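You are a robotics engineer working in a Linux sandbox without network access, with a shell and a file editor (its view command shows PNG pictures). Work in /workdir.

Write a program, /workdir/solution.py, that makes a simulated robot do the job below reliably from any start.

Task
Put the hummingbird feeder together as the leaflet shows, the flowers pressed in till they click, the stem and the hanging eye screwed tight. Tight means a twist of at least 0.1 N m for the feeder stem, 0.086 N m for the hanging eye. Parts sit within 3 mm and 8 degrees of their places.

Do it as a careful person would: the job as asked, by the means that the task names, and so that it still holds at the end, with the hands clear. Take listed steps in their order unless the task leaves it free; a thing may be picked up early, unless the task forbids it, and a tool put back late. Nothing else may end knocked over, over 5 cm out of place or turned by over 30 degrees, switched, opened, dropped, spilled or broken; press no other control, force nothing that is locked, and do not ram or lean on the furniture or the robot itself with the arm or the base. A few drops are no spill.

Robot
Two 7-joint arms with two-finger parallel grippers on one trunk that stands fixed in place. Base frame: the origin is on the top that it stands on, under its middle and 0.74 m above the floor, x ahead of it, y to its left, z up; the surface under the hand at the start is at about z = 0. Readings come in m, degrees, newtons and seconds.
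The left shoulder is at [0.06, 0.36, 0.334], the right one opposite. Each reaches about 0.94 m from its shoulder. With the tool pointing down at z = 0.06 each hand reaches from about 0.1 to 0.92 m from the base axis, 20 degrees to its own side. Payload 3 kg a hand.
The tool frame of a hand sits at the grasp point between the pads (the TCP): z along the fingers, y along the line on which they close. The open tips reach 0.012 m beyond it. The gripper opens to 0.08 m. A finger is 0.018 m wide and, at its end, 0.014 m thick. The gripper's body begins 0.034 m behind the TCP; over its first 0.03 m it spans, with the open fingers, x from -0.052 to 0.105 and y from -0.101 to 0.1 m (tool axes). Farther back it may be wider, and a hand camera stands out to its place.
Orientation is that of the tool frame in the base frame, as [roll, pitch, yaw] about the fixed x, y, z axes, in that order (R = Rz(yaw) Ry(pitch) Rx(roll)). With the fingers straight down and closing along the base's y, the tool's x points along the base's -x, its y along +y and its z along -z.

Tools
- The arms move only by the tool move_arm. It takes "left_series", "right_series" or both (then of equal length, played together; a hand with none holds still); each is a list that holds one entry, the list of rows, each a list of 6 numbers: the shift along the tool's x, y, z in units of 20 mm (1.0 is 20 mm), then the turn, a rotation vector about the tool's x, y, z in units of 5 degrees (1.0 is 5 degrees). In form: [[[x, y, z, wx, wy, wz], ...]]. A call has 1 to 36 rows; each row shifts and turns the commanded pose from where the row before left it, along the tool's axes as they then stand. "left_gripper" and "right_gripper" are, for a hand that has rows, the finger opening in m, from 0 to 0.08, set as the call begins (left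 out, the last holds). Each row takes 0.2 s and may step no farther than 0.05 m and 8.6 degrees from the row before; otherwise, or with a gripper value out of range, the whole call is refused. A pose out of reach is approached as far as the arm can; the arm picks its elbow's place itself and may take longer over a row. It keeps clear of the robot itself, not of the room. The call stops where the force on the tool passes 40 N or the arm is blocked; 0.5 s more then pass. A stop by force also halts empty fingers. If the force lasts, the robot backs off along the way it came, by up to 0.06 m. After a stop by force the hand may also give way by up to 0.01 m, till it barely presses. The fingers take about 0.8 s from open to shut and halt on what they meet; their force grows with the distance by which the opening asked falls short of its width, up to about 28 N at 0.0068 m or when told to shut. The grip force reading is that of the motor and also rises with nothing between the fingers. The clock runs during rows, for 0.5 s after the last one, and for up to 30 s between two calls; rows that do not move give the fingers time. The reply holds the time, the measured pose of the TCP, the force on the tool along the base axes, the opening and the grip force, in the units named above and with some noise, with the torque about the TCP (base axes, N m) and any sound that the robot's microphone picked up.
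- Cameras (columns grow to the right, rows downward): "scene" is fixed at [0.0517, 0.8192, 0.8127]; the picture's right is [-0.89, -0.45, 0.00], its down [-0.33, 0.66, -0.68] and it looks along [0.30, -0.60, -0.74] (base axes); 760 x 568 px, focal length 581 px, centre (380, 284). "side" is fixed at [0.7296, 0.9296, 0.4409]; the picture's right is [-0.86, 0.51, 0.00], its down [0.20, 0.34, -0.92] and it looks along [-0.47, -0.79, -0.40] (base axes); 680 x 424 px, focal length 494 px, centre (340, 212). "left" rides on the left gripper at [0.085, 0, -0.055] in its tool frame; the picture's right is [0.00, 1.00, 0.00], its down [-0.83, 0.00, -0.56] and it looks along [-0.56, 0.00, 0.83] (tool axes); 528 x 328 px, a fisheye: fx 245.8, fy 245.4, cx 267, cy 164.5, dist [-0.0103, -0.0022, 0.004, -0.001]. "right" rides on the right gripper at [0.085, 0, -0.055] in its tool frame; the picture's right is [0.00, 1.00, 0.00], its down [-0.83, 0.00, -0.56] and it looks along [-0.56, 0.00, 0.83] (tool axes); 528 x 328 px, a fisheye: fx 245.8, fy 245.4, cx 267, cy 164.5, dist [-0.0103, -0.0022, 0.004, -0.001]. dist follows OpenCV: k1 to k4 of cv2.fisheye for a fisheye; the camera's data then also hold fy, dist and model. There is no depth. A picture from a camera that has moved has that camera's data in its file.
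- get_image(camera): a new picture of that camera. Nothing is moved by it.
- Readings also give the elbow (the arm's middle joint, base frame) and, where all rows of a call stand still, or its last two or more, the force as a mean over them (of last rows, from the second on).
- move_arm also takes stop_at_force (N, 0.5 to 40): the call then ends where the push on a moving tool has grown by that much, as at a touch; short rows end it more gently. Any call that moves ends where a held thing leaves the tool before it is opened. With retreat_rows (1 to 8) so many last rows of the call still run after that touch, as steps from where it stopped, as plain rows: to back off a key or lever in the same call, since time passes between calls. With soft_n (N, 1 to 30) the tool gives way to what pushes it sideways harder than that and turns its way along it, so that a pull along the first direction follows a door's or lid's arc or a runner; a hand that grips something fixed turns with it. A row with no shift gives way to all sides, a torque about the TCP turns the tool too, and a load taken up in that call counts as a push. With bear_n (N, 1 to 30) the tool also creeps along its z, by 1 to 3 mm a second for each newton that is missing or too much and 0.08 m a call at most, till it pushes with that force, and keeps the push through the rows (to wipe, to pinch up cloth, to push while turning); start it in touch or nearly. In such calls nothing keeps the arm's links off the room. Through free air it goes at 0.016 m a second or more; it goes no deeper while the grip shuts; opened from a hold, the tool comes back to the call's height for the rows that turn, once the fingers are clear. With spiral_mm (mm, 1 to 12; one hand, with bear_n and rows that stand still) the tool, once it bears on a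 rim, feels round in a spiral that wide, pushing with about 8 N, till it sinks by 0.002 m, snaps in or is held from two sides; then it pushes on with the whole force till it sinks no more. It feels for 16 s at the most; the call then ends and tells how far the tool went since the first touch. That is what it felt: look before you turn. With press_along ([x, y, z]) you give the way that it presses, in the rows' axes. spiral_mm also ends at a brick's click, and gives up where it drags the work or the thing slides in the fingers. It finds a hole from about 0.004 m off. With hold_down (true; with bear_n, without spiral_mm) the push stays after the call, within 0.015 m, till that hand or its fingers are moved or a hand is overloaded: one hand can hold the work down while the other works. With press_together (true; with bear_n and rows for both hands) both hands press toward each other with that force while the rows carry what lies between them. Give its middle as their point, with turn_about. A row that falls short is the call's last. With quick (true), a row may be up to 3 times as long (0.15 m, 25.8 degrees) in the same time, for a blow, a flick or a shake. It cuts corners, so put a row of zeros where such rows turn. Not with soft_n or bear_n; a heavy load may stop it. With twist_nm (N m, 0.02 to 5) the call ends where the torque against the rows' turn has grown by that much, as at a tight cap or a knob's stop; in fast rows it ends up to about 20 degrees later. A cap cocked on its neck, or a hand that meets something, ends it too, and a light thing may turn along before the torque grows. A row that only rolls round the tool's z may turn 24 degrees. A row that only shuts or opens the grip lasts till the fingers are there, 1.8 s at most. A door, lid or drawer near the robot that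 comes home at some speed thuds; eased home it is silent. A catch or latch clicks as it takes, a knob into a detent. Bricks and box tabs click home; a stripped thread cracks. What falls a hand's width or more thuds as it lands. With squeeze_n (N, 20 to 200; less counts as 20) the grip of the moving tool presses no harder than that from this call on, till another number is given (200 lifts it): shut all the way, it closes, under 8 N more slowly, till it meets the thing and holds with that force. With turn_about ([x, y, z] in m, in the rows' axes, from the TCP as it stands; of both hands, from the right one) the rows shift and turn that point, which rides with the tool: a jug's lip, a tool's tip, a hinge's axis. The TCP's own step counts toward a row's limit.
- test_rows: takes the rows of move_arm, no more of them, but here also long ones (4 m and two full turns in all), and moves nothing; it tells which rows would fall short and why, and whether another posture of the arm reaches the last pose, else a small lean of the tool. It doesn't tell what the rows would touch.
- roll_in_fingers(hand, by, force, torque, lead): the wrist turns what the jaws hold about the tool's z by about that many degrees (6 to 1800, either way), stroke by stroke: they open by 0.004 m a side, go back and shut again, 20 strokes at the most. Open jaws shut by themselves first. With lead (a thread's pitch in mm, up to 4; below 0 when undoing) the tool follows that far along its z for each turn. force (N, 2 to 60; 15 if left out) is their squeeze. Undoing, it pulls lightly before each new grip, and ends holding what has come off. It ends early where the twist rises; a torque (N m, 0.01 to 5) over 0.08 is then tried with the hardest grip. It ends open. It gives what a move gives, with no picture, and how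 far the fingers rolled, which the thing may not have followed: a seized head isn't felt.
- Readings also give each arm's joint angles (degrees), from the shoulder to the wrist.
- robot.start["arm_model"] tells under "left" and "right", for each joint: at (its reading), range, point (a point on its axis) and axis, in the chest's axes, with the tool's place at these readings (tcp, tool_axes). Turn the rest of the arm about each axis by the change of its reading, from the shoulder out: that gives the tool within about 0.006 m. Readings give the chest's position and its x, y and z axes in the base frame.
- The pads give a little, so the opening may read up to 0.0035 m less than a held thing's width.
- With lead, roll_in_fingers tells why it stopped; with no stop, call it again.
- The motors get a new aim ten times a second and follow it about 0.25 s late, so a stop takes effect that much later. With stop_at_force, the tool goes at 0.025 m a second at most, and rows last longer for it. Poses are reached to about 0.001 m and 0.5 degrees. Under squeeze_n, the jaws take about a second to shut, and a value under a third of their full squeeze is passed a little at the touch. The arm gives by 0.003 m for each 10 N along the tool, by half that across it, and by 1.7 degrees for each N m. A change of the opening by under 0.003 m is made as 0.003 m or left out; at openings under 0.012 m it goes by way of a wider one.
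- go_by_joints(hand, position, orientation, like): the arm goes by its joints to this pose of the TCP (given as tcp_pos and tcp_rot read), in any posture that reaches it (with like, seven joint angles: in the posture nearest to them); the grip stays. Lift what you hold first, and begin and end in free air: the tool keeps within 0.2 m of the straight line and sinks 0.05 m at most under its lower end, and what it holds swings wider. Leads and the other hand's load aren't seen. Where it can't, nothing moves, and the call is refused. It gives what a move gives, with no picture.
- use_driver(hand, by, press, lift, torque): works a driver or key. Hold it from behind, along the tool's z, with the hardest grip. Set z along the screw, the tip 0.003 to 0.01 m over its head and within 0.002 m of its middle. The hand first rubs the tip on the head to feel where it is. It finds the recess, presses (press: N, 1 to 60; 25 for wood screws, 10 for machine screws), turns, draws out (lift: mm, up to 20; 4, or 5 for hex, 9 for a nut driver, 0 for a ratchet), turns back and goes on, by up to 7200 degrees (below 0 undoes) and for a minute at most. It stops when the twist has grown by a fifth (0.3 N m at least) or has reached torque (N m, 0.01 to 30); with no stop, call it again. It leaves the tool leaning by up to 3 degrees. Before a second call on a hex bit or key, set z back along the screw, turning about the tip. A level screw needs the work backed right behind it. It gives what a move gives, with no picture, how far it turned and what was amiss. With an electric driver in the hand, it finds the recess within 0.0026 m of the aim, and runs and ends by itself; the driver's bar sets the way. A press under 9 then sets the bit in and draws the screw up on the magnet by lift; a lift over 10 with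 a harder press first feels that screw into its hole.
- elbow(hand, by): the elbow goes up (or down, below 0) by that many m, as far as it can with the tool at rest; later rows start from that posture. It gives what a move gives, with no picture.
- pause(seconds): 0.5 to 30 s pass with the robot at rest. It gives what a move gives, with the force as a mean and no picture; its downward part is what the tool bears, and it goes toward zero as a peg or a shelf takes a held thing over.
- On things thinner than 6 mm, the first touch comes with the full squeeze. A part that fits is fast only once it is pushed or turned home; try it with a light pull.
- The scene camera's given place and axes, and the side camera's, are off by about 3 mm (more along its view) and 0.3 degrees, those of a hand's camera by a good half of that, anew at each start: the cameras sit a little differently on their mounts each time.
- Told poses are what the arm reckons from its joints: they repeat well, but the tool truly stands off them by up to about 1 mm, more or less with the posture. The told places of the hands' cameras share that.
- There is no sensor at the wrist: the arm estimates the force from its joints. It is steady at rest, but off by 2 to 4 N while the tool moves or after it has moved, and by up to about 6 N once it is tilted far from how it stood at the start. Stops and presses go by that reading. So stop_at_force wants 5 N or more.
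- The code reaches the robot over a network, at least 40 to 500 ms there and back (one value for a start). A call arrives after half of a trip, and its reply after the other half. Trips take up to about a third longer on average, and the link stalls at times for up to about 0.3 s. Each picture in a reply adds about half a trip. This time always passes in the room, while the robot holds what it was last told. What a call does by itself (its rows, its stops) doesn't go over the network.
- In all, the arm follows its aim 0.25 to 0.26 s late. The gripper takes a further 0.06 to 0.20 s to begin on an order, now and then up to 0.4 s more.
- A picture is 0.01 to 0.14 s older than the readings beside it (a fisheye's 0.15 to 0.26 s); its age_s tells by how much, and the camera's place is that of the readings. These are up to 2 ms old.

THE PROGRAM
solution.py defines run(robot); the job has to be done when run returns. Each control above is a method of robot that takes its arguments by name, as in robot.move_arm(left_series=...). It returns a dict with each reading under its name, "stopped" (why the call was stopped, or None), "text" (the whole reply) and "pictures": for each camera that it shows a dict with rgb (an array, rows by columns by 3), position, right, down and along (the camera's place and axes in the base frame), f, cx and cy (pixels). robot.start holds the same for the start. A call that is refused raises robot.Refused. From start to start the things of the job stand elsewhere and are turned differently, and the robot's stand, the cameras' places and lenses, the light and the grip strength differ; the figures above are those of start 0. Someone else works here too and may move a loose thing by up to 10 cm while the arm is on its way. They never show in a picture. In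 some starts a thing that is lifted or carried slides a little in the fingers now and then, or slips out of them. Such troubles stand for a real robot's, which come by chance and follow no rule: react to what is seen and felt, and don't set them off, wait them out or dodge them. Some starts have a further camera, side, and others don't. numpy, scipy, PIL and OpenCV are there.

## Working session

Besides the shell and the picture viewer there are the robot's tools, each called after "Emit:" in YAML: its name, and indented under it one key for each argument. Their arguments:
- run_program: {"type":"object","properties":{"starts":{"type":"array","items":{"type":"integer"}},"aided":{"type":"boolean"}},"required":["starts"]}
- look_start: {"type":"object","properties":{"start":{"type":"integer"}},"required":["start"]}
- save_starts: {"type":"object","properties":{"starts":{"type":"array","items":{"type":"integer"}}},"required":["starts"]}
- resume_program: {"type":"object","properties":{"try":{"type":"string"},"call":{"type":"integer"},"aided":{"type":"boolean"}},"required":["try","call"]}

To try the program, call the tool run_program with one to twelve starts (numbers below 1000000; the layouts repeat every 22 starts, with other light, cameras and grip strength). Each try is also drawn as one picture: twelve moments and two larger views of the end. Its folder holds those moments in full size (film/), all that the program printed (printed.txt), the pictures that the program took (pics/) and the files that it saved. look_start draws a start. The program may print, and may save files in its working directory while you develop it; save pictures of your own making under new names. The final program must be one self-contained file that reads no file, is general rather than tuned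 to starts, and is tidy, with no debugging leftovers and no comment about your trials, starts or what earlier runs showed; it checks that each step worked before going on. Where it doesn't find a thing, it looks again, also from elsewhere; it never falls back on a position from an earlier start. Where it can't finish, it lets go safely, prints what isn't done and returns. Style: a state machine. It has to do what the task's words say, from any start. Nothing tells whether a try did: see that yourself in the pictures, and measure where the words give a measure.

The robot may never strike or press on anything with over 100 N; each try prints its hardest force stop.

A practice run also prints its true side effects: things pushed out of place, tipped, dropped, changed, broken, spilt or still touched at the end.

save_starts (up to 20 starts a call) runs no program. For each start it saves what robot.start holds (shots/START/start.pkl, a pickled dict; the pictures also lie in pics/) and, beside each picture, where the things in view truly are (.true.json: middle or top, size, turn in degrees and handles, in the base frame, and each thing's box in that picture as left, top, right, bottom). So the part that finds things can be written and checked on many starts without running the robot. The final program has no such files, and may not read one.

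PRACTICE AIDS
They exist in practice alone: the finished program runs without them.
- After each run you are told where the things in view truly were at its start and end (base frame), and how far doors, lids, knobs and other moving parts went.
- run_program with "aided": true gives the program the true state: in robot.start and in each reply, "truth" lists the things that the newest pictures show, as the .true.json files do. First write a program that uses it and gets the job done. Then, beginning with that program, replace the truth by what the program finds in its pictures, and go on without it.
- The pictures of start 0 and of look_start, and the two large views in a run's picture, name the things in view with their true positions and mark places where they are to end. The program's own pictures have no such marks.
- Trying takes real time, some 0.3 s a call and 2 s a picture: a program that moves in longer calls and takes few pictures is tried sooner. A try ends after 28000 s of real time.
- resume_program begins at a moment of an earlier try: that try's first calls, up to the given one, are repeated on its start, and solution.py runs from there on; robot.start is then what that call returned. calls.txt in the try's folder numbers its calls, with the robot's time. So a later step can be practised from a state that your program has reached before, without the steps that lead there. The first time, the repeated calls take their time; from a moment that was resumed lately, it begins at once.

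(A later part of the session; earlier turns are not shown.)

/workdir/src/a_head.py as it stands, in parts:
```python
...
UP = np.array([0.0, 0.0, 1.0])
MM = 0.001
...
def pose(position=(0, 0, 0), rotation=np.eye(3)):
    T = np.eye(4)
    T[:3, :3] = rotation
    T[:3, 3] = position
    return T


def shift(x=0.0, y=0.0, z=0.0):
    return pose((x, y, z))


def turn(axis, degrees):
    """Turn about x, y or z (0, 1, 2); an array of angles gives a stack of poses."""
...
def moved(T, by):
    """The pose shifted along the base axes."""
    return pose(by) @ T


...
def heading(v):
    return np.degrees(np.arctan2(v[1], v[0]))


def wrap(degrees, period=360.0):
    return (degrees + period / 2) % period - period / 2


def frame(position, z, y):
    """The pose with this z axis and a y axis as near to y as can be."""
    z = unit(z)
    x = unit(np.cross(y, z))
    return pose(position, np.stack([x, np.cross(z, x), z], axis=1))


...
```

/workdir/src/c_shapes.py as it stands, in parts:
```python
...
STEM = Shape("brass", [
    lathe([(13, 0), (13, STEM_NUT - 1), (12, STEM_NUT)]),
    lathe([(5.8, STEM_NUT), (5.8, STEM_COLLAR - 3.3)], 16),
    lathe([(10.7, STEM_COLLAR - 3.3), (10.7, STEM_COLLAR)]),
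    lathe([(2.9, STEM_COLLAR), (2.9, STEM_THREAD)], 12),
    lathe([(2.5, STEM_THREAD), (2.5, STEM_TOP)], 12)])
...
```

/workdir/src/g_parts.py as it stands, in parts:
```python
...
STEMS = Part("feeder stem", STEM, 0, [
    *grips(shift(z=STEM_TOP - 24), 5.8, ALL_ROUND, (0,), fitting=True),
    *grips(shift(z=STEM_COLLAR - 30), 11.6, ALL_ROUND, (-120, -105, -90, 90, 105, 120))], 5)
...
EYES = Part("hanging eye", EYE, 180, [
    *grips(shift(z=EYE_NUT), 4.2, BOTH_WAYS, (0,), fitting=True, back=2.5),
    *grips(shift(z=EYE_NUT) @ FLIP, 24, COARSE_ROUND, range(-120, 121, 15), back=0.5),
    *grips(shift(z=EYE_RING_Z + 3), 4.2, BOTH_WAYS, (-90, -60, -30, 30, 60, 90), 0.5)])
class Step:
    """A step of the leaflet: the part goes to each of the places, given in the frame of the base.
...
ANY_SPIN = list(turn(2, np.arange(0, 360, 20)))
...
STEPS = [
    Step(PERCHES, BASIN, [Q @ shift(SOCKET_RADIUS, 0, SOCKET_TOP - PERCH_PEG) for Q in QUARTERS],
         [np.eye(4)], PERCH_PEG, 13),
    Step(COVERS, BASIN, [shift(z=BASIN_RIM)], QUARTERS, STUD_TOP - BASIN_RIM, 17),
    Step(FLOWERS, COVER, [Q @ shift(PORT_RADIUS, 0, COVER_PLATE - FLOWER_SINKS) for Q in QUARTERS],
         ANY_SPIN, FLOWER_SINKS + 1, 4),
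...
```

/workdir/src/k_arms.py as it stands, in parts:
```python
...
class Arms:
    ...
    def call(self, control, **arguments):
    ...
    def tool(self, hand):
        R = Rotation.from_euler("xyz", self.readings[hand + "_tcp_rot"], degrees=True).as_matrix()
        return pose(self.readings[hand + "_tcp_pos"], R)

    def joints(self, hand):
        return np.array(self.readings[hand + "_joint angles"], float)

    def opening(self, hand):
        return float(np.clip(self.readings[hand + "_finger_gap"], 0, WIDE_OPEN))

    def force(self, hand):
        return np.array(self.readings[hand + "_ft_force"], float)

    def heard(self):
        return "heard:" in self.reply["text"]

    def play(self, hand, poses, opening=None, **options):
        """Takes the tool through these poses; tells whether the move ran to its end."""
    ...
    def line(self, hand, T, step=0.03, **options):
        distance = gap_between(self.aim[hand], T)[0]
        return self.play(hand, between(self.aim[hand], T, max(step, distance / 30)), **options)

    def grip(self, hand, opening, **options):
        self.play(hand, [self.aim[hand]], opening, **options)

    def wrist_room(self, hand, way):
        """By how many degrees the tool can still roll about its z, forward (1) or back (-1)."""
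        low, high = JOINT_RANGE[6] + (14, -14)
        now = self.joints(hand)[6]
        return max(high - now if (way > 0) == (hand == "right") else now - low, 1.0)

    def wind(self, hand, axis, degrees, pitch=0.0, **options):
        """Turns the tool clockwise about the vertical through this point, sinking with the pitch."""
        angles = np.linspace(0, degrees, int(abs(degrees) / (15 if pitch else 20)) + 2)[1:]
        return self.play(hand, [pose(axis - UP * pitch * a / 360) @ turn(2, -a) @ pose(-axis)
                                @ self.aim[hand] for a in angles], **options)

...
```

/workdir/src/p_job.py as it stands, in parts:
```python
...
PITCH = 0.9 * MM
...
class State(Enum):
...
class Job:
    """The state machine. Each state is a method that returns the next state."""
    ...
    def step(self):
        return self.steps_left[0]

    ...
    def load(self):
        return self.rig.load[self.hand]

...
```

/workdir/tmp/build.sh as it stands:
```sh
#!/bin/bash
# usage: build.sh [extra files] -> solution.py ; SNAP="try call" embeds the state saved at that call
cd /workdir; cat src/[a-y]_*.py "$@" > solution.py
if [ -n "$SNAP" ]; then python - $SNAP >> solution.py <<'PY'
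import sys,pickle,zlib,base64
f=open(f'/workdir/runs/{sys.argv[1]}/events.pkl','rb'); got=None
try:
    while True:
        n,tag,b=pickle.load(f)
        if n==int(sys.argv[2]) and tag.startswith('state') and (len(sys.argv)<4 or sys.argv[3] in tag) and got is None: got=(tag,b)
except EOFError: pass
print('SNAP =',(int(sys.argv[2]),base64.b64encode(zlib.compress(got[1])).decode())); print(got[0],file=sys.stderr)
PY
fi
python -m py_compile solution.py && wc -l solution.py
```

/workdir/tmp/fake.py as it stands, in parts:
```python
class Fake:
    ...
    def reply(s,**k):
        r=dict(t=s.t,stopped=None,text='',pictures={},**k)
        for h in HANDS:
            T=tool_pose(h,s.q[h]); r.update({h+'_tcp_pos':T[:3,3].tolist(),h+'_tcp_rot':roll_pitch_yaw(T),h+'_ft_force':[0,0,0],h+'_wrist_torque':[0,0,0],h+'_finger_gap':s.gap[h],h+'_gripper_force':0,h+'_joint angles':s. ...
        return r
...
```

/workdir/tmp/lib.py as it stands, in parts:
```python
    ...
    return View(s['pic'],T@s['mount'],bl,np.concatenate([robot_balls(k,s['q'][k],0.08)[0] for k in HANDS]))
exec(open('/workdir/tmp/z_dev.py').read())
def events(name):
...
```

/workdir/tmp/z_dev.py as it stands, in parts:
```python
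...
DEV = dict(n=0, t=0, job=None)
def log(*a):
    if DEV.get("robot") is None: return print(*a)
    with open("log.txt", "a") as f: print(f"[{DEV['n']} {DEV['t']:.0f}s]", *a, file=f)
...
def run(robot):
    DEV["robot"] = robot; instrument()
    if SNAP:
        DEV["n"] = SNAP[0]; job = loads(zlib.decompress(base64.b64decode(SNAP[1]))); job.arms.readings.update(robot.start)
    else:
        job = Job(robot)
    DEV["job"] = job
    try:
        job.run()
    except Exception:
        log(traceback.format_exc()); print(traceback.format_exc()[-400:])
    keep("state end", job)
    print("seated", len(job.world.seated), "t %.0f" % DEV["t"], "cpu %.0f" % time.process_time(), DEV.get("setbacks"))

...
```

```bash
cd /workdir; ls runs/025_start23 runs/025_start23/pics | head -30; ls runs/025_start23/pics | wc -l; cat runs/025_start23/printed.txt | cut -c1-600 | head; sed -n 1,400p runs/025_start23/log.txt | grep -v " fit \| X" | cut -c1-150 | head -70
```

```text
runs/025_start23:
calls.txt
events.pkl
film
film.png
log.txt
moves.txt
pics
printed.txt
solution.py
texts.txt

runs/025_start23/pics:
000_left.json
000_left.png
000_right.json
000_right.png
000_scene.json
000_scene.png
000_side.json
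000_side.png
009_left.json
009_left.png
012_left.json
012_left.png
016_left.json
016_left.png
020_left.json
020_left.png
025_right.json
668
Not done: 1 x hanging eye
The last setback: the basin is not to be seen
seated 5 t 2401 cpu 121 ['203 inspect: the rain guard cannot be made out', '534 choose: no hanging eye is to be seen', '560 survey: the basin is not to be seen', '587 survey: the basin is not to be seen', '613 survey: the basin is not to be seen', '639 survey: the basin is not to be seen', '665 survey: the basin is not to be seen', '692 survey: the basin is not to be seen', '718 survey: the basin is not to be seen', '744 survey: the basin is not to be seen', '770 survey: the basin is not to be seen', '797 survey: the basin is not to be seen', '822 survey: the basin is not to be seen', '848 sur
[26 42s]   survey [(' cover', 260, 422), (' guard', 458, 408), ('r stem', 407, -118), ('perch', 528, -64), ('perch', 474, -227), ('perch', 135, -143),
[26 42s] SURVEY -> CHOOSE  cpu 8
[26 42s] CHOOSE -> INSPECT  cpu 0
[32 65s] INSPECT -> FETCH ('feeder cover', array([0.26, 0.42, 0.01]), 'tilt 0') cpu 1
[41 81s] FETCH -> ALIGN right cpu 2
[56 109s] ALIGN -> INSERT  cpu 2
[57 112s] INSERT -> RELEASE  cpu 0
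[60 116s] RELEASE -> CHECK  cpu 0
[63 118s] CHECK -> CHOOSE  cpu 0
[63 118s] CHOOSE -> INSPECT  cpu 0
[75 144s] INSPECT -> FETCH ('feeder stem', array([ 0.41, -0.12,  0.05]), 'tilt 0') cpu 4
[84 162s] FETCH -> ALIGN right cpu 2
[95 180s] ALIGN -> INSERT  cpu 1
[96 182s] INSERT -> START_THREAD  cpu 0
[100 192s] START_THREAD -> SCREW  cpu 0
[189 381s] SCREW -> RELEASE  cpu 1
[192 386s] RELEASE -> CHECK  cpu 0
[195 388s] CHECK -> CHOOSE  cpu 0
[195 388s] CHOOSE -> INSPECT  cpu 0
[203 404s] INSPECT SETBACK the rain guard cannot be made out 
[206 412s] RECOVER -> SURVEY  cpu 0
[228 449s]   survey [(' guard', 430, 313), ('perch', 527, -65), ('perch', 473, -227), ('perch', 415, 72), ('perch', 136, -144), ('flower', 476, 180), 
[228 449s] SURVEY -> CHOOSE  cpu 5
[228 449s] CHOOSE -> INSPECT  cpu 0
[234 466s] INSPECT -> FETCH ('rain guard', array([0.43, 0.31, 0.04]), 'tilt 0') cpu 2
[246 491s] FETCH -> ALIGN left cpu 0
[260 513s] ALIGN -> INSERT  cpu 1
[261 519s] INSERT -> RELEASE  cpu 0
[264 524s] RELEASE -> CHECK  cpu 0
[267 525s] CHECK -> CHOOSE  cpu 0
[267 525s] CHOOSE -> INSPECT  cpu 0
[279 549s] INSPECT -> FETCH ('bead', array([0.63, 0.6 , 0.01]), 'tilt 0') cpu 1
[289 576s] FETCH -> ALIGN left cpu 11
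[304 601s] ALIGN -> INSERT  cpu 1
[305 604s] INSERT -> RELEASE  cpu 0
[308 609s] RELEASE -> CHECK  cpu 0
[311 610s] CHECK -> CHOOSE  cpu 0
[311 610s] CHOOSE -> INSPECT  cpu 0
[320 634s] INSPECT -> FETCH ('ant moat', array([0.26, 0.61, 0.01]), 'tilt 0') cpu 2
[329 649s] FETCH -> ALIGN left cpu 1
[342 672s] ALIGN -> INSERT  cpu 1
[343 675s] INSERT -> RELEASE  cpu 0
[346 679s] RELEASE -> CHECK  cpu 0
[349 680s] CHECK -> CHOOSE  cpu 0
[349 680s] CHOOSE -> INSPECT  cpu 0
[356 695s] INSPECT -> CHOOSE ('feeding flower', array([0.33, 0.  , 0.01]), 'tilt 0') cpu 2
[356 695s] CHOOSE -> INSPECT  cpu 0
[366 717s] INSPECT -> CHOOSE ('feeding flower', array([ 0.17, -0.04,  0.01]), 'tilt 0') cpu 2
[366 717s] CHOOSE -> INSPECT  cpu 0
[373 732s] INSPECT -> FETCH ('hanging eye', array([0.46, 0.53, 0.01]), 'tilt 90') cpu 2
[382 750s] FETCH -> HAND_OVER left cpu 1
[382 750s] REFUSED go_by_joints was refused: it found no way there; nothing moved left [ 29.5  17.7 -45.4 147.4  34.9  24.1  95.6] [  41.  -12.   -6. 
[400 781s] HAND_OVER -> ALIGN  cpu 1
[412 804s] ALIGN -> INSERT  cpu 1
[413 805s] INSERT -> START_THREAD  cpu 0
[417 815s] START_THREAD -> SCREW  cpu 0
[512 1006s] SCREW -> RELEASE  cpu 1
[515 1010s] RELEASE -> CHECK  cpu 0
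[518 1012s] CHECK -> INSPECT  cpu 0
[524 1025s] INSPECT -> CHOOSE ('hanging eye', array([0.21, 0.17, 0.21]), 'tilt 17') cpu 1
[524 1025s] CHOOSE -> INSPECT  cpu 0
[527 1032s] INSPECT -> CHOOSE ('feeding flower', array([0.2 , 0.15, 0.05]), 'tilt 0') cpu 1
[527 1032s] CHOOSE -> INSPECT  cpu 0
[534 1045s] INSPECT -> CHOOSE ('feeding flower', array([ 0.19, -0.29,  0.01]), 'tilt 0') cpu 3
[534 1045s] CHOOSE SETBACK no hanging eye is to be seen 
[537 1052s] RECOVER -> SURVEY  cpu 0
[560 1090s] SURVEY SETBACK the basin is not to be seen 
[563 1098s] RECOVER -> SURVEY  cpu 0
[587 1143s] SURVEY SETBACK the basin is not to be seen 
[590 1151s] RECOVER -> SURVEY  cpu 0
```

```bash
cd /workdir; awk '$1>=183 && $1<=193' runs/025_start23/moves.txt | grep -v "off aim" | cut -c1-220; echo; awk '$1>=408 && $1<=424' runs/025_start23/moves.txt | grep -v "off aim"| cut -c1-220
```

```text
183 roll_in_fingers right {'by': 30, 'force': 60, 'torque': 0.3} [219.  167.2 181.4] F [-0.3 -0.1 -0.7] M [-0.13 -0.28 -0.16] gap 12.9 0.1  {'fingers rolled': 30.0, 'strokes': 1}
185 move_arm right {} [219.7 168.3 182.4] F [-0.1  0.1 -1.2] M [-0.07 -0.22 -0.08] gap 12.9 0.1  
186 move_arm right {} [219.5 168.4 182.2] F [-1.1  0.2 -0.7] M [-0.12 -0.32 -0.02] gap 12.9 0.0  
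187 move_arm right {'right_gripper': 0.0} [219.5 168.3 182. ] F [-1.6 -0.6 -0.5] M [-0.02 -0.32  0.  ] gap 6.1 40.8  
188 move_arm right {} [220.1 169.1 182. ] F [-1.1 -4.6 11. ] M [-0.12 -0.15 -0.05] gap 6.1 41.2  
189 move_arm right {} [220.1 169.2 182. ] F [-0.4 -0.4 -0.6] M [ 0.01 -0.17 -0.04] gap 6.1 41.1  
190 move_arm right {'right_gripper': 0.0151} [220.1 169.2 182. ] F [ 0.1  0.5 -0.8] M [-0.08 -0.16 -0.06] gap 14.8 0.0  
191 move_arm right {} [219.4 168.7 228. ] F [ 0.1  1.6 -1.7] M [-0.17 -0.15 -0.03] gap 14.8 0.1  
192 move_arm right {'right_gripper': 0.08} [219.3 169.  247.1] F [-0.9  0.2 -0.8] M [-0.27 -0.12  0.16] gap 80.2 0.0  
193 pause  {'seconds': 0.5}  

408 move_arm right {} [214.5 168.9 243.4] F [-0.8  0.  -1. ] M [-0.03 -0.05  0.02] gap 4.9 41.2  
409 pause  {'seconds': 0.5}  
412 move_arm right {} [214.5 167.9 238.4] F [-1.5 -0.1 -0.4] M [-0.2  -0.16 -0.02] gap 4.9 40.6  
413 move_arm right {'stop_at_force': 10} [214.4 167.8 233.1] F [-2.1 -0.7  1.8] M [-0.12 -0.4  -0.04] gap 4.9 41.0 stopped in row 1 (right hand): the force on the tool changed by as muc {'stopped in row 1 (right hand)': 
414 move_arm right {} [214.6 169.4 233.4] F [-1.1  0.4 -0.1] M [-0.07 -0.28 -0.05] gap 4.9 41.0  
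415 move_arm right {} [214.6 169.5 233.4] F [-1.8 -2.3  8.7] M [-0.18 -0.25 -0.06] gap 4.9 40.5  
416 move_arm right {} [214.2 169.3 232.8] F [ 0.4 -0.5  6.7] M [-0.22 -0.08  0.12] gap 4.9 40.9  
417 move_arm right {} [213.7 168.9 232.8] F [ 1.4  1.7 -2. ] M [-0.13 -0.14  0.12] gap 4.9 41.0  
419 move_arm right {} [214.2 168.8 237.7] F [-0.6  0.6 -2.6] M [-0.15 -0.12 -0.03] gap 4.9 40.4  
421 move_arm right {} [213.6 169.7 232.9] F [-2.  -0.5 -0.8] M [-0.09 -0.15  0.04] gap 4.9 40.5  
423 move_arm right {'right_gripper': 0.038} [213.7 169.6 232.8] F [-1.9  1.  -1.9] M [-0.17 -0.21 -0.01] gap 38.0 0.0  
424 move_arm right {} [214.5 168.5 216.1] F [-1.4  0.6 -0.1] M [-0.09 -0.22  0.05] gap 38.0 0.0  
```

```bash
cd /workdir; python - <<'E'
import re
for s,ns in ((23,(413,414,416)),(25,(367,368,370))):
    t=open(f'runs/025_start{s}/texts.txt').read()
    for n in ns:
        m=re.search(rf'^{n} (.*?)(?=^\d+ )',t,re.S|re.M).group(1)
        print(s,n,[l for l in m.split('\n') if 'joint angles' in l or 'heard' in l or 'stopped' in l])
E
awk '$1>=365 && $1<=372' runs/025_start25/moves.txt | grep -v "off aim"| cut -c1-170; grep -h "heard" runs/02[1-5]*/texts.txt | sort | uniq -c; python - <<'E'
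import json,glob
print(open('/workdir/runs/025_start23/texts.txt').read()[-1500:])
E
```

```text
23 413 ['left_joint angles: [81.0, -48.7, -57.2, 144.3, -25.4, 78.9, -113.9]', 'right_joint angles: [56.7, 7.5, 17.2, 125.2, -2.3, 47.4, -32.0]', "stopped in row 1 (right hand): the force on the tool changed by as much as was asked; the commanded pose now lies on the row's line, as far along as the tool got"]
23 414 ['left_joint angles: [81.0, -48.7, -57.2, 144.3, -25.4, 78.9, -113.9]', 'right_joint angles: [42.7, 9.1, 31.6, 124.1, -6.3, 48.9, -192.2]']
23 416 ['left_joint angles: [81.0, -48.7, -57.2, 144.3, -25.4, 78.9, -113.9]', 'right_joint angles: [66.2, 7.5, 7.8, 124.9, -2.2, 47.4, 101.8]']
25 367 ['left_joint angles: [28.2, -43.5, -21.7, 166.1, 8.5, 54.9, -92.8]', 'right_joint angles: [43.1, 7.9, 17.9, 124.8, -2.9, 47.6, 19.7]', "stopped in row 1 (right hand): the force on the tool changed by as much as was asked; the commanded pose now lies on the row's line, as far along as the tool got"]
25 368 ['left_joint angles: [28.2, -43.5, -21.7, 166.1, 8.5, 54.9, -92.8]', 'right_joint angles: [25.3, 9.0, 36.1, 124.9, -7.3, 48.2, -191.8]']
25 370 ['left_joint angles: [28.2, -43.5, -21.7, 166.1, 8.5, 54.9, -92.8]', 'right_joint angles: [46.5, 7.9, 14.5, 124.8, -2.9, 47.5, 101.6]']
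366 move_arm right {} [328.4 121.4 236.3] F [-1.2  0.1  0.1] M [ 0.2  -0.25 -0.04] gap 5.0 28.9  
367 move_arm right {'stop_at_force': 10} [328.3 121.  231.7] F [-0.7 -2.   1.4] M [ 0.34 -0.14 -0.03] gap 5.0 29.3 stopped in row 1 (right hand): the force on the tool ch
368 move_arm right {} [327.2 119.  232.1] F [-3.   0.2  0.5] M [ 0.03  0.02 -0.1 ] gap 5.0 29.9  
369 move_arm right {} [327.2 119.1 232. ] F [-3.6 -2.2  8.6] M [-0.06  0.08 -0.09] gap 5.0 28.6  
370 move_arm right {} [329.7 120.5 231. ] F [0.4 1.  7.9] M [ 0.24 -0.26 -0.01] gap 5.0 29.1  
371 move_arm right {} [328.6 119.1 231.1] F [-0.9  0.1  0.7] M [ 0.29 -0.22 -0.05] gap 5.0 29.1  
ft_ft_force: [-1.2, -0.5, 0.0]
left_mean force: [-1.31, -0.6, 0.01]
left_wrist_torque: [0.13, -0.19, -0.06]
left_finger_gap: 0.0802
left_gripper_force: 0.1
left_joint angles: [-36.7, -18.2, 6.6, 130.6, -12.5, 92.9, -28.8]
left_elbow: [0.0489, 0.34, 0.6602]
right_tcp_pos: [0.3304, -0.1705, 0.4096]
right_tcp_rot: [-179.9, -29.3, -179.9]
right_ft_force: [1.0, 1.3, -1.9]
right_mean force: [1.01, 1.35, -1.98]
right_wrist_torque: [-0.11, -0.25, 0.09]
right_finger_gap: 0.0798
right_gripper_force: 0.1
right_joint angles: [28.6, -24.1, -1.7, 130.2, 12.3, 100.2, 26.5]
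right_elbow: [0.0139, -0.3879, 0.6561]
right joints allow a turn about the tool's z of: [100.0, -310.0]
chest position: [-0.0001, -0.0, 0.3338]
chest axes: [[1.0, 0.0, 0.0], [0.0, 1.0, 0.0], [0.0, 0.0, 1.0]]
1296 t: 2401.1
left_tcp_pos: [0.3472, 0.5798, 0.3703]
left_tcp_rot: [-179.9, -29.2, 179.8]
left_ft_force: [-1.5, -0.6, 0.1]
left_wrist_torque: [0.11, -0.23, -0.07]
left_finger_gap: 0.0802
left_gripper_force: 0.0
left_joint angles: [-36.7, -18.2, 6.6, 130.6, -12.5, 92.9, -28.8]
left_elbow: [0.0489, 0.34, 0.6602]
right_tcp_pos: [0.3474, -0.5806, 0.3705]
right_tcp_rot: [179.9, -29.1, -180.0]
right_ft_force: [1.8, 1.1, -0.8]
right_wrist_torque: [-0.16, 0.1, 0.03]
right_finger_gap: 0.0798
right_gripper_force: 0.1
right_joint angles: [-37.3, -18.1, 7.1, 130.5, -12.3, 92.9, -28.9]
right_elbow: [0.05, -0.3399, 0.66]
chest position: [-0.0001, -0.0, 0.3338]
chest axes: [[1.0, -0.0001, 0.0], [0.0001, 1.0, 0.0], [0.0, 0.0, 1.0]]
```

```bash
cd /workdir; python - <<'E'
import json,glob,re
for s in (23,25):
    for t in json.load(open(f'shots/{s}/pics/000_scene.true.json'))['things']:
        if t['name'] in('feeder basin','feeder stem'): print(s,t)
for s,ns in ((23,(96,97,99)),(25,(92,93,95))):
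    t=open(f'runs/025_start{s}/texts.txt').read()
    for n in ns:
        m=re.search(rf'^{n} (.*?)(?=^\d+ )',t,re.S|re.M).group(1)
        print(s,n,[l for l in m.split('\n') if 'joint angles' in l or 'heard' in l])
E
awk '$1>=91 && $1<=97' runs/025_start25/moves.txt | grep -v "off aim"| cut -c1-170; awk '$1>=95 && $1<=100' runs/025_start23/moves.txt | grep -v "off aim"| cut -c1-170;  grep " X" runs/023_start*/log.txt | cut -c1-200 | head -40
```

```text
23 {'name': 'feeder basin', 'centre': [0.219, 0.169, 0.032], 'size': [0.198, 0.198, 0.064], 'yaw': 160.0, 'tilt': 0, 'foot_top_z': [0.0, 0.064], 'box': [412, 219, 514, 297]}
23 {'name': 'feeder stem', 'centre': [0.408, -0.118, 0.081], 'size': [0.026, 0.026, 0.15], 'yaw': -90.0, 'tilt': 0, 'foot_top_z': [0.006, 0.156], 'box': [402, 79, 415, 143]}
25 {'name': 'feeder basin', 'centre': [0.329, 0.118, 0.032], 'size': [0.198, 0.198, 0.064], 'yaw': 5.0, 'tilt': 0, 'foot_top_z': [0.0, 0.064], 'box': [318, 254, 366, 304]}
25 {'name': 'feeder stem', 'centre': [0.425, -0.114, 0.081], 'size': [0.026, 0.026, 0.15], 'yaw': -91.0, 'tilt': 0, 'foot_top_z': [0.006, 0.156], 'box': [212, 171, 238, 225]}
23 96 ['left_joint angles: [73.2, -51.6, -76.5, 161.5, -44.4, 59.2, -98.6]', 'right_joint angles: [57.9, 12.6, 15.4, 126.3, -4.9, 41.8, -23.3]']
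23 97 ['left_joint angles: [73.2, -51.6, -76.5, 161.5, -44.4, 59.2, -98.6]', 'right_joint angles: [36.9, 15.4, 36.7, 125.8, -13.5, 42.4, -188.7]']
23 99 ['left_joint angles: [73.2, -51.6, -76.5, 161.5, -44.3, 59.2, -98.6]', 'right_joint angles: [70.6, 12.4, 2.9, 126.2, -1.0, 41.3, 95.9]']
25 92 ['left_joint angles: [43.5, -16.9, -1.7, 162.1, -1.1, 34.8, -13.0]', 'right_joint angles: [-44.5, 32.0, 77.8, 155.7, -82.0, 14.2, 27.2]']
25 93 ['left_joint angles: [24.5, -17.7, 19.3, 161.9, 9.6, 35.6, 97.1]', 'right_joint angles: [-44.5, 32.0, 77.8, 155.7, -82.0, 14.2, 27.2]']
25 95 ['left_joint angles: [69.2, -18.8, -30.3, 161.6, -16.6, 35.9, -176.3]', 'right_joint angles: [-44.5, 31.9, 77.8, 155.7, -82.0, 14.2, 27.2]']
91 move_arm left {} [328.8 118.5 192.7] F [ 0.4  0.5 -0.2] M [-0.04  0.05 -0.04] gap 5.9 28.9  
92 move_arm left {'stop_at_force': 10} [329.2 118.  185.2] F [ 0.9 -0.6 -0.1] M [ 0.06 -0.03 -0.1 ] gap 5.9 29.1 stopped in row 1 (left hand): the force on the tool chang
93 move_arm left {} [329.  118.6 185. ] F [-1.5  0.2  2.8] M [-0.07 -0.18 -0.09] gap 5.9 29.1  
94 move_arm left {} [329.  118.6 184.9] F [-3.5  2.4 11.6] M [-0.01 -0.09 -0.08] gap 5.9 28.6  
95 move_arm left {} [329.9 117.7 184. ] F [-0.4 -0.6  8.5] M [ 0.08 -0.27 -0.14] gap 5.9 28.9  
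96 move_arm left {} [328.7 118.5 184.3] F [-1.5 -1.3 -0.2] M [ 0.13 -0.25 -0.19] gap 5.9 28.6  
95 move_arm right {} [219.3 167.4 193.8] F [-0.8 -0.2 -1. ] M [-0.09  0.05  0.01] gap 6.1 40.5  
96 move_arm right {'stop_at_force': 10} [219.3 167.9 186.2] F [-0.1  1.5  0.8] M [-0.27 -0.09  0.13] gap 6.1 41.0 stopped in row 1 (right hand): the force on the tool cha
97 move_arm right {} [219.5 169.6 185.8] F [ 0.1  1.4 -1.4] M [-0.29 -0.01 -0.13] gap 6.1 40.7  
98 move_arm right {} [219.5 169.7 185.8] F [-0.7 -1.   5.5] M [-0.36 -0.03 -0.08] gap 6.1 41.0  
99 move_arm right {} [217.6 169.7 185. ] F [-0.5 -0.2  5.6] M [-0.31  0.09  0.15] gap 6.1 40.5  
100 move_arm right {} [218.  168.6 185.1] F [-0.1  0.7 -3.2] M [-0.38  0.06  0.19] gap 6.1 41.9  
```

```bash
cd /workdir; python - <<'E'
import re
s=open('tmp/z_dev.py').read()
s=s.replace('''"cpu %.0f" % time.process_time(), DEV.get("setbacks"))''','''"cpu %.0f" % time.process_time(), [x[:70] for x in DEV.get("setbacks", [])[:5]], len(DEV.get("setbacks", [])))''')
open('tmp/z_dev.py','w').write(s)
E
cat > tmp/x6.py <<'E'
def yaws(self):
    self.arms.call('get_image',camera='scene')
    return {t['name'].split()[-1]:(t['yaw'],t['centre'][2]) for t in DEV['truth'] if t['name'] in ('feeder basin','feeder stem','hanging eye')}
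def rel(self,tag,pic=True):
    a,h=self.arms,self.hand
    s=('X',tag,'z %.1f'%(a.tool(h)[2,3]*1000),'Fz',a.force(h)[2],'Mz',a.readings[h+'_wrist_torque'][2],'g %.1f %.0f'%(a.opening(h)*1000,a.readings[h+'_gripper_force']),'STOP' if a.reply.get('stopped') else '',*[l for l in a.reply['text'].split('\n') if l.startswith('heard')])
    y=None
    if pic:
        y=yaws(self); b=y['basin'][0]; st=y['stem'][0]
        s+=('basin %.0f stem %.0f'%(b,wrap(st-b)),)
        if self.step.part is EYES and 'eye' in y: s+=('eye %.0f %.3f'%(wrap(y['eye'][0]-st),y['eye'][1]),)
    log(*s); return y
def start_thread(self): return State.SCREW
Job.start_thread=start_thread
_watch=Job.watch
def watch(self,entry):
    a,h=self.arms,self.hand
    if self.step.twist: a.wind(h,(a.aim[h]@self.load.T)[:3,3],-max(a.wrist_room(h,-1)-15,1))
    _watch(self,entry)
Job.watch=watch
def screw(self):
    a,h,st=self.arms,self.hand,self.step
    w=self.load.width; stem=st.part is STEMS; axis=(a.aim[h]@self.load.T)[:3,3]
    room=lambda: a.wrist_room(h,1)
    z=[a.aim[h][2,3]]
    def press(P): a.line(h,pose([*a.aim[h][:2,3],z[0]-P*MM],a.aim[h][:3,:3]))
    def slow(deg,per,**o):
        n=int(round(abs(deg)/per)); T0=a.tool(h)
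        ok=a.play(h,[pose(axis)@turn(2,-x)@pose(-axis)@a.aim[h] for x in np.linspace(0,deg,n+1)[1:]],**o)
        return ok,-wrap(heading(a.tool(h)[:,1])-heading(T0[:,1]))
    def regrip(zz):
        press(0); a.grip(h,w+0.009 if stem else 0.038)
        a.line(h,frame([*axis[:2],zz],-UP,a.aim[h][:3,1])); z[0]=zz
        a.wind(h,axis,-max(min(285,290-room()),5)); a.grip(h,0)
    def relative(y): return wrap(y['stem'][0]-y['basin'][0]) if stem else wrap(y['eye'][0]-y['stem'][0])
    y=rel(self,'inserted'); z0=z[0] if stem else (a.aim[h]@self.load.T)[2,3]+0.0145
    total=0; last=relative(y); k=0
    while total<2900:
        press(5)
        if k==1:
            for tw in (0.1,0.15,0.2,0.3):
                out=[]
                for _ in range(4):
                    press(5); ok,d=slow(8,1,twist_nm=tw); out.append('%s%.1f'%('' if ok else '*',d)); total+=d
                log('X free',tw,out)
            press(5); last=relative(yaws(self))
        amount=min(room(),240 if stem or total<1700 else 60); T0=a.tool(h); j=a.joints(h)[6]
        ok=a.wind(h,axis,amount,PITCH,**({} if stem else dict(twist_nm=0.3))); total+=amount if ok else abs(a.joints(h)[6]-j)
        y=rel(self,'turn %d by %d'%(total,amount if ok else abs(a.joints(h)[6]-j))); k+=1
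        done=total>1000 and (abs(wrap(last-relative(y)-amount))>25 if ok else abs(wrap(last-relative(y)-abs(a.joints(h)[6]-j)))>25 or abs(a.joints(h)[6]-j)<30)
        last=relative(y)
        if stem or room()<70 or k==1 or done: regrip(z0-min(total,1450 if stem else 2000)/360*0.0009)
        else: z[0]-=amount/360*0.0009
        if done: break
    if stem:
        for tw in (0.1,0.15,0.2,0.25,0.3):
            out=[]
            for _ in range(4):
                a.grip(h,w+0.004); press(0); a.grip(h,0); press(6); ok,d=slow(10,1,twist_nm=tw); out.append('%s%.1f'%('' if ok else '*',d))
            log('X tight',tw,out)
        rel(self,'after'); regrip(z[0]); press(0)
        for P in (0,2,4):
            press(P); slow(20,4); rel(self,'forth P%d'%P)
        for P in (0,2,4):
            press(P); slow(-6,2); rel(self,'back P%d'%P)
        press(6); slow(60,5); rel(self,'retight'); 
        for P in (8,11,14,17):
            press(P); rel(self,'push %d'%P,False)
        z[0]=a.tool(h)[2,3]; press(0); a.grip(h,w+0.009); z[0]=z0-0.0036; press(0); a.grip(h,0,squeeze_n=20); a.grip(h,0)
        for P in (8,11,14,17):
            press(P); rel(self,'push20 %d'%P,False)
        z[0]=a.tool(h)[2,3]; press(0); a.grip(h,w+0.009,squeeze_n=200)
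    else:
        for P in (0,2,4,6,9,12):
            out=[]
            for tw in (0.15,0.25,0.35,0.5,0.7):
                a.grip(h,0.030); press(0); a.grip(h,0); press(P); f=a.force(h)[2]; ok,d=slow(4,0.25,twist_nm=tw); out.append('%.2f:%s%.1f'%(tw,'' if ok else '*',d)+('H' if a.heard() else ''))
                if ok: break
            log('X tight P',P,f,out); rel(self,'  ')
            a.grip(h,0.030); press(0); a.grip(h,0); press(P); slow(10,2); rel(self,'  on 10')
        press(0); self.seating.opening=0.038
        a.grip(h,0.038); self.rig.load[h]=None; a.line(h,moved(a.aim[h],UP*0.05)); return State.DONE
    return State.RELEASE
Job.screw=screw
_init=Job.__init__
def _i(self,robot):
    _init(self,robot)
    STEPS[:]=[STEPS[1],STEPS[3],Step(EYES, STEM, [shift(z=143)], ANY_SPIN, 7, 8, 0.086)]
Job.__init__=_i
PATIENCE=30
E
tmp/build.sh tmp/z_dev.py tmp/x6.py
```

```text
2670 solution.py
```

Emit:
run_program:
  starts: [25,23]
  aided: true

```text
start 25: the program ran to its end; ended at 955 s after 714 calls; force stops 0; side effects: none; picture: runs/026_start25/film.png
truly, at the start (base frame, m): feeder basin middle [0.329, 0.118, 0.032], turned 5.0 degrees; feeder cover middle [0.311, 0.381, 0.011], turned -158.0 degrees; perch middle [0.498, 0.114, 0.009], turned 7.0 degrees; perch middle [0.316, -0.401, 0.009], turned -80.0 degrees; perch middle [0.402, -0.345, 0.014], turned 152.0 degrees; rain guard middle [0.557, 0.44, 0.024], turned -86.0 degrees; bead middle [0.303, 0.633, 0.009], turned -153.0 degrees; ant moat middle [0.409, 0.634, 0.015], turned 91.0 degrees; feeding flower middle [0.466, -0.039, 0.014], turned 21.0 degrees; feeding flower middle [0.342, -0.325, 0.012], turned -81.0 degrees; feeding flower middle [0.472,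 -0.109, 0.012], turned 159.0 degrees; feeding flower middle [0.232, -0.255, 0.012], turned -46.0 degrees; feeder stem middle [0.425, -0.114, 0.081], turned -91.0 degrees; hanging eye middle [0.505, 0.563, 0.012], turned -30.0 degrees; drying block middle [0.352, -0.15, 0.013], turned -91.0 degrees; leaflet middle [0.674, 0.11, 0.133], turned -90.0 degrees
truly, at the end (base frame, m): feeder basin middle [0.311, 0.126, 0.032], turned -78.0 degrees; feeder cover middle [0.311, 0.126, 0.045], turned 104.0 degrees; perch middle [0.498, 0.114, 0.009], turned 7.0 degrees; perch middle [0.316, -0.401, 0.009], turned -80.0 degrees; perch middle [0.118, -0.16, 0.009], turned -86.0 degrees; perch middle [0.402, -0.345, 0.014], turned 152.0 degrees; rain guard middle [0.557, 0.44, 0.024], turned -86.0 degrees; bead middle [0.303, 0.633, 0.009], turned -153.0 degrees; ant moat middle [0.409, 0.634, 0.015], turned 91.0 degrees; feeding flower middle [0.466, -0.039, 0.014], turned 21.0 degrees; feeding flower middle [0.342, -0.325, 0.012], turned -81.0 degrees; feeding flower middle [0.472, -0.109, 0.012], turned 159.0 degrees; feeding flower middle [0.232, -0.255, 0.012], turned -46.0 degrees; feeder stem middle [0.311, 0.126, 0.131], turned 34.0 degrees; hanging eye middle [0.311, 0.126, 0.218], turned 167.0 degrees; leaflet middle [0.674, 0.11, 0.133], turned -90.0 degrees
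seated 2 t 955 cpu 50 ['36 fetch: the fingers missed the feeder cover', '105 inspect: the feeder stem cannot be made out'] 2

start 23: the program ran to its end; ended at 1072 s after 601 calls; force stops 0; side effects: none; picture: runs/026_start23/film.png
truly, at the start (base frame, m): feeder basin middle [0.219, 0.169, 0.032], turned 160.0 degrees; feeder cover middle [0.262, 0.422, 0.011], turned -103.0 degrees; perch middle [0.136, -0.143, 0.009], turned 68.0 degrees; perch middle [0.415, 0.073, 0.009], turned -25.0 degrees; perch middle [0.529, -0.064, 0.009], turned -34.0 degrees; perch middle [0.474, -0.225, 0.009], turned -43.0 degrees; rain guard middle [0.46, 0.408, 0.024], turned -94.0 degrees; bead middle [0.63, 0.6, 0.009], turned -91.0 degrees; ant moat middle [0.261, 0.612, 0.015], turned 23.0 degrees; feeding flower middle [0.477, 0.18, 0.012], turned 70.0 degrees; feeding flower middle [0.332, 0.002, 0.012], turned 172.0 degrees; feeding flower middle [0.167, -0.036, 0.012], turned -15.0 degrees; feeding flower middle [0.188, -0.291, 0.012], turned -136.0 degrees; feeder stem middle [0.408, -0.118, 0.081], turned -90.0 degrees; hanging eye middle [0.452, 0.529, 0.012], turned -127.0 degrees; leaflet middle [0.667, 0.103, 0.133], turned -93.0 degrees
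truly, at the end (base frame, m): feeder basin middle [0.221, 0.172, 0.032], turned 134.0 degrees; feeder cover middle [0.221, 0.172, 0.045], turned -47.0 degrees; perch middle [0.136, -0.143, 0.009], turned 68.0 degrees; perch middle [0.415, 0.073, 0.009], turned -25.0 degrees; perch middle [0.529, -0.064, 0.009], turned -34.0 degrees; perch middle [0.474, -0.225, 0.009], turned -43.0 degrees; rain guard middle [0.46, 0.408, 0.024], turned -94.0 degrees; bead middle [0.63, 0.6, 0.009], turned -91.0 degrees; ant moat middle [0.261, 0.612, 0.015], turned 23.0 degrees; feeding flower middle [0.477, 0.18, 0.012], turned 70.0 degrees; feeding flower middle [0.332, 0.002, 0.012], turned 172.0 degrees; feeding flower middle [0.167, -0.036, 0.012], turned -15.0 degrees; feeding flower middle [0.188, -0.291, 0.012], turned -136.0 degrees; feeder stem middle [0.221, 0.172, 0.131], turned -178.0 degrees; hanging eye middle [0.221, 0.172, 0.218], turned 107.0 degrees; drying block middle [0.335, -0.155, 0.013], turned -90.0 degrees
seated 2 t 1072 cpu 31 [] 0
```

```bash
cd /workdir; for s in 25 23; do echo == $s; grep " X" runs/026_start$s/log.txt | sed 's/^\[\([0-9]*\) [0-9]*s\] X/\1/' | cut -c1-150; done
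```

```text
== 25
161 inserted z 185.0 Fz 2.3 Mz 0.04 g 5.9 29 STOP basin 5 stem 124
164 turn 240 by 240 z 184.4 Fz 6.4 Mz -0.02 g 5.9 29  basin 2 stem -113
178 free 0.1 ['7.6', '8.3', '*2.2', '7.7']
186 free 0.15 ['7.8', '*3.4', '7.9', '7.7']
194 free 0.2 ['8.5', '7.7', '7.9', '8.0']
202 free 0.3 ['8.1', '8.2', '7.8', '7.8']
206 turn 525 by 169 z 183.3 Fz 8.1 Mz -0.06 g 5.9 30  basin 1 stem -37
214 turn 765 by 240 z 182.8 Fz 8.1 Mz 0.23 g 5.9 29  basin -2 stem 86
222 turn 1005 by 240 z 183.2 Fz 9.4 Mz -0.1 g 5.9 29  basin -4 stem -151
230 turn 1245 by 240 z 183.0 Fz 7.3 Mz -0.24 g 5.9 29  basin -4 stem -31
238 turn 1485 by 240 z 182.9 Fz 9.1 Mz 0.04 g 5.9 29  basin -5 stem 122
263 tight 0.1 ['*8.9', '9.7', '*1.1', '*1.8']
283 tight 0.15 ['*2.9', '*1.2', '*1.6', '*3.3']
303 tight 0.2 ['9.4', '*1.6', '9.8', '9.8']
323 tight 0.25 ['10.1', '9.8', '10.2', '9.6']
343 tight 0.3 ['9.6', '9.8', '*9.1', '*3.4']
344 after z 180.8 Fz 1.6 Mz 0.11 g 5.6 29 STOP basin -9 stem 121
353 forth P0 z 181.1 Fz -0.3 Mz -0.01 g 0.0 22  basin -10 stem 121
356 forth P2 z 179.4 Fz 0.0 Mz 0.02 g 0.0 22  basin -10 stem 121
359 forth P4 z 177.0 Fz 1.2 Mz 0.03 g 0.0 23  basin -10 stem 121
362 back P0 z 181.6 Fz 0.4 Mz 0.03 g 0.0 22  basin -10 stem 121
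365 back P2 z 179.1 Fz 1.0 Mz 0.04 g 0.0 23  basin -10 stem 121
368 back P4 z 177.6 Fz 0.2 Mz -0.03 g 0.0 23  basin -10 stem 121
371 retight z 175.3 Fz -0.1 Mz -0.16 g 0.0 23  basin -11 stem 121
372 push 8 z 173.3 Fz 0.5 Mz 0.02 g 0.0 23 
373 push 11 z 171.7 Fz 5.2 Mz 0.02 g 0.0 23 
374 push 14 z 171.7 Fz 9.6 Mz 0.07 g 0.0 23 
375 push 17 z 171.6 Fz 16.3 Mz 0.06 g 0.0 22 
381 push20 8 z 173.8 Fz 1.0 Mz -0.03 g 0.0 0 
382 push20 11 z 171.7 Fz 4.7 Mz 0.21 g 0.0 0 
383 push20 14 z 171.7 Fz 11.5 Mz 0.24 g 0.0 1 
384 push20 17 z 171.7 Fz 18.2 Mz 0.29 g 0.0 0 
462 inserted z 232.2 Fz 2.1 Mz 0.21 g 5.0 29 STOP basin -11 stem 121 eye 133 0.224
465 turn 240 by 240 z 231.6 Fz 7.6 Mz 0.18 g 5.0 29  basin -13 stem 121 eye -105 0.223
479 free 0.1 ['7.9', '8.1', '*3.0', '8.1']
487 free 0.15 ['*1.3', '7.6', '*3.6', '7.6']
495 free 0.2 ['8.4', '7.6', '8.3', '7.8']
503 free 0.3 ['8.1', '7.9', '8.3', '7.9']
507 turn 527 by 176 z 216.1 Fz 10.1 Mz 0.0 g 22.6 29  basin -13 stem 121 eye -33 0.222
515 turn 767 by 240 z 215.8 Fz 8.4 Mz 0.0 g 22.9 29  basin -14 stem 121 eye 89 0.222
523 turn 926 by 158 z 215.9 Fz 0.0 Mz -0.14 g 23.2 29 STOP basin -13 stem 121 eye -72 0.221
526 turn 1054 by 128 z 215.4 Fz 0.0 Mz 0.26 g 23.2 29 STOP basin -13 stem 121 eye 159 0.221
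534 turn 1136 by 82 z 214.7 Fz -0.7 Mz -0.08 g 22.6 29 STOP basin -14 stem 121 eye 77 0.221
537 turn 1337 by 200 z 214.2 Fz 9.6 Mz -0.12 g 22.6 29  basin -14 stem 121 eye -123 0.220
545 turn 1577 by 240 z 213.8 Fz 7.2 Mz -0.02 g 23.2 28  basin -14 stem 121 eye -3 0.219
553 turn 1817 by 240 z 214.3 Fz 8.0 Mz -0.24 g 22.9 29  basin -16 stem 121 eye 118 0.219
561 turn 1877 by 60 z 215.0 Fz 11.2 Mz 0.05 g 22.6 29  basin -16 stem 121 eye 58 0.218
564 turn 1937 by 60 z 214.9 Fz 10.6 Mz 0.02 g 22.6 29  basin -16 stem 121 eye -2 0.218
567 turn 1997 by 60 z 214.7 Fz 7.6 Mz -0.06 g 22.6 29  basin -16 stem 121 eye -62 0.218
570 turn 2057 by 60 z 214.4 Fz 7.8 Mz -0.05 g 22.6 29  basin -16 stem 121 eye -122 0.218
578 turn 2117 by 60 z 212.6 Fz 5.6 Mz -0.05 g 23.2 29  basin -16 stem 121 eye -178 0.218
581 turn 2169 by 52 z 211.8 Fz -0.4 Mz 0.22 g 22.6 29 STOP basin -13 stem 120 eye 135 0.218
584 turn 2229 by 60 z 211.7 Fz 6.6 Mz 0.17 g 22.9 29  basin -52 stem 115 eye 132 0.218
599 tight P 0 -0.2 ['0.15:*0.4', '0.25:4.1']
600    z 213.3 Fz 0.3 Mz -0.18 g 23.2 29  basin -57 stem 115 eye 133 0.218
606   on 10 z 213.3 Fz 1.1 Mz -0.14 g 23.2 29  basin -66 stem 114 eye 133 0.218
626 tight P 2 5.7 ['0.15:*0.2', '0.25:*1.3', '0.35:*3.5', '0.50:3.6']
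627    z 212.9 Fz 5.7 Mz 0.13 g 23.2 29  basin -70 stem 114 eye 133 0.218
633   on 10 z 212.6 Fz 3.7 Mz 0.09 g 23.2 29  basin -74 stem 114 eye 132 0.218
643 tight P 4 8.0 ['0.15:*1.0', '0.25:3.8']
644    z 213.1 Fz 9.4 Mz -0.05 g 23.2 29  basin -74 stem 114 eye 132 0.218
650   on 10 z 212.3 Fz 6.2 Mz 0.12 g 22.6 29  basin -74 stem 113 eye 133 0.218
670 tight P 6 14.2 ['0.15:*1.0', '0.25:*3.2', '0.35:*2.8', '0.50:3.7']
671    z 212.2 Fz 9.5 Mz 0.07 g 22.6 29  basin -76 stem 113 eye 133 0.218
677   on 10 z 211.9 Fz 10.0 Mz 0.26 g 22.9 29  basin -77 stem 113 eye 132 0.218
687 tight P 9 16.4 ['0.15:*1.2', '0.25:3.3']
688    z 210.8 Fz 15.7 Mz 0.22 g 23.2 29  basin -78 stem 113 eye 132 0.218
694   on 10 z 209.2 Fz 12.5 Mz 0.23 g 23.2 29  basin -78 stem 112 eye 133 0.218
704 tight P 12 16.8 ['0.15:*0.6', '0.25:3.4']
705    z 208.1 Fz 16.4 Mz 0.22 g 23.2 29  basin -79 stem 113 eye 132 0.218
711   on 10 z 207.4 Fz 16.0 Mz 0.08 g 22.6 29  basin -79 stem 113 eye 132 0.218
== 23
100 inserted z 185.9 Fz -0.9 Mz 0.24 g 6.1 41 STOP basin 160 stem 53
103 turn 240 by 240 z 184.9 Fz 7.9 Mz -0.08 g 6.1 42  basin 160 stem 173
117 free 0.1 ['*7.7', '7.7', '7.9', '*1.3']
125 free 0.15 ['7.9', '*2.0', '*3.1', '8.3']
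133 free 0.2 ['*7.7', '8.0', '7.5', '8.0']
141 free 0.3 ['7.9', '8.0', '8.3', '8.0']
145 turn 523 by 174 z 183.5 Fz 7.7 Mz -0.03 g 6.1 41  basin 155 stem -101
153 turn 763 by 240 z 183.4 Fz 6.8 Mz 0.0 g 6.1 41  basin 153 stem 21
161 turn 1003 by 240 z 183.4 Fz 6.7 Mz -0.02 g 6.1 41  basin 154 stem 141
169 turn 1243 by 240 z 183.4 Fz 8.1 Mz -0.12 g 6.1 41  basin 153 stem -96
177 turn 1483 by 240 z 183.6 Fz 7.9 Mz -0.18 g 6.1 41  basin 153 stem 50
202 tight 0.1 ['*0.2', '*0.1', '*0.1', '*0.3']
222 tight 0.15 ['*9.1', '9.6', '*1.8', '*3.8']
242 tight 0.2 ['9.7', '*7.7', '9.8', '9.9']
262 tight 0.25 ['9.8', '*3.0', '9.5', '9.7']
282 tight 0.3 ['*5.8', '9.7', '10.0', '9.9']
283 after z 182.5 Fz 8.3 Mz 0.03 g 6.1 41  basin 151 stem 48
292 forth P0 z 182.1 Fz -0.1 Mz -0.13 g 6.1 41  basin 137 stem 48
295 forth P2 z 182.2 Fz 2.8 Mz -0.02 g 6.1 41  basin 135 stem 48
298 forth P4 z 182.2 Fz 6.5 Mz -0.06 g 6.1 40  basin 134 stem 47
301 back P0 z 182.2 Fz 0.0 Mz -0.19 g 6.1 41  basin 138 stem 48
304 back P2 z 182.1 Fz 2.9 Mz -0.07 g 6.1 41  basin 141 stem 47
307 back P4 z 182.1 Fz 7.2 Mz -0.03 g 6.1 41  basin 141 stem 48
310 retight z 181.7 Fz 9.0 Mz 0.11 g 6.1 41  basin 140 stem 47
311 push 8 z 181.7 Fz 13.4 Mz -0.08 g 6.1 41 
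312 push 11 z 181.7 Fz 20.2 Mz -0.03 g 6.1 41 
313 push 14 z 181.7 Fz 26.1 Mz 0.02 g 6.1 41 
314 push 17 z 181.7 Fz 32.5 Mz 0.0 g 6.1 41 
320 push20 8 z 182.2 Fz 16.2 Mz -0.09 g 6.1 20 
321 push20 11 z 178.9 Fz 15.2 Mz -0.04 g 6.1 21 
322 push20 14 z 178.8 Fz 22.1 Mz -0.05 g 6.1 20 
323 push20 17 z 173.0 Fz 17.2 Mz 0.01 g 6.1 21 
400 inserted z 233.2 Fz 0.5 Mz 0.13 g 4.9 41 STOP basin 139 stem 48 eye -179 0.224
403 turn 44 by 44 z 233.1 Fz 8.5 Mz -0.09 g 4.9 41  basin 139 stem 48 eye 137 0.223
417 free 0.1 ['8.2', '*4.5', '8.2', '*4.8']
425 free 0.15 ['7.9', '8.1', '7.7', '*7.2']
433 free 0.2 ['7.8', '8.1', '8.0', '*6.9']
441 free 0.3 ['7.8', '8.0', '8.1', '8.0']
445 turn 321 by 157 z 217.4 Fz 5.7 Mz 0.0 g 22.4 41  basin 139 stem 48 eye -140 0.223
453 turn 561 by 240 z 217.5 Fz 7.0 Mz 0.1 g 22.4 41  basin 139 stem 48 eye -20 0.222
461 turn 801 by 240 z 216.8 Fz 5.4 Mz -0.18 g 23.6 41  basin 139 stem 47 eye 100 0.221
469 turn 1041 by 240 z 217.2 Fz 6.3 Mz 0.01 g 22.4 41  basin 137 stem 48 eye -139 0.221
477 turn 1281 by 240 z 217.2 Fz 6.9 Mz 0.04 g 22.4 41  basin 137 stem 48 eye -17 0.220
485 turn 1521 by 240 z 216.2 Fz 3.7 Mz 0.07 g 25.1 41  basin 135 stem 48 eye 104 0.219
493 turn 1761 by 240 z 217.6 Fz 7.5 Mz -0.02 g 22.8 41  basin 135 stem 48 eye -136 0.219
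501 turn 1821 by 60 z 218.3 Fz 8.3 Mz 0.14 g 22.8 41  basin 135 stem 47 eye 165 0.219
504 turn 1881 by 60 z 218.0 Fz 7.5 Mz -0.1 g 22.8 41  basin 135 stem 47 eye 106 0.218
507 turn 1941 by 60 z 217.7 Fz 6.2 Mz -0.22 g 22.8 41  basin 135 stem 47 eye 46 0.218
510 turn 1967 by 26 z 217.7 Fz 0.4 Mz -0.1 g 22.8 41 STOP basin 135 stem 48 eye 18 0.218
520 tight P 0 -0.4 ['0.15:4.0']
521    z 214.1 Fz -1.3 Mz -0.05 g 22.8 41  basin 135 stem 48 eye 14 0.218
527   on 10 z 214.1 Fz -0.4 Mz -0.06 g 22.8 40  basin 134 stem 48 eye 5 0.218
532 tight P 2 3.9 ['0.15:3.9']
533    z 214.0 Fz 3.0 Mz -0.04 g 22.8 41  basin 134 stem 48 eye 1 0.218
539   on 10 z 213.9 Fz 3.3 Mz 0.08 g 22.8 41  basin 134 stem 48 eye -9 0.218
549 tight P 4 8.1 ['0.15:*3.1', '0.25:3.8']
550    z 213.6 Fz 8.4 Mz 0.13 g 22.8 41  basin 134 stem 48 eye -16 0.218
556   on 10 z 213.5 Fz 8.2 Mz -0.09 g 22.8 41  basin 134 stem 48 eye -26 0.218
561 tight P 6 12.5 ['0.15:3.6']
562    z 213.4 Fz 13.0 Mz -0.06 g 22.8 41  basin 134 stem 48 eye -30 0.218
568   on 10 z 213.5 Fz 9.7 Mz 0.07 g 22.8 41  basin 134 stem 47 eye -39 0.218
573 tight P 9 18.3 ['0.15:4.1']
574    z 213.1 Fz 17.2 Mz 0.07 g 22.4 41  basin 134 stem 47 eye -44 0.218
580   on 10 z 214.0 Fz 18.0 Mz 0.06 g 22.4 41  basin 134 stem 47 eye -55 0.218
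590 tight P 12 23.7 ['0.15:*3.2', '0.25:4.0']
591    z 213.3 Fz 21.0 Mz 0.1 g 22.4 41  basin 134 stem 48 eye -65 0.218
597   on 10 z 212.6 Fz 21.5 Mz -0.03 g 22.4 42  basin 134 stem 48 eye -76 0.218
```

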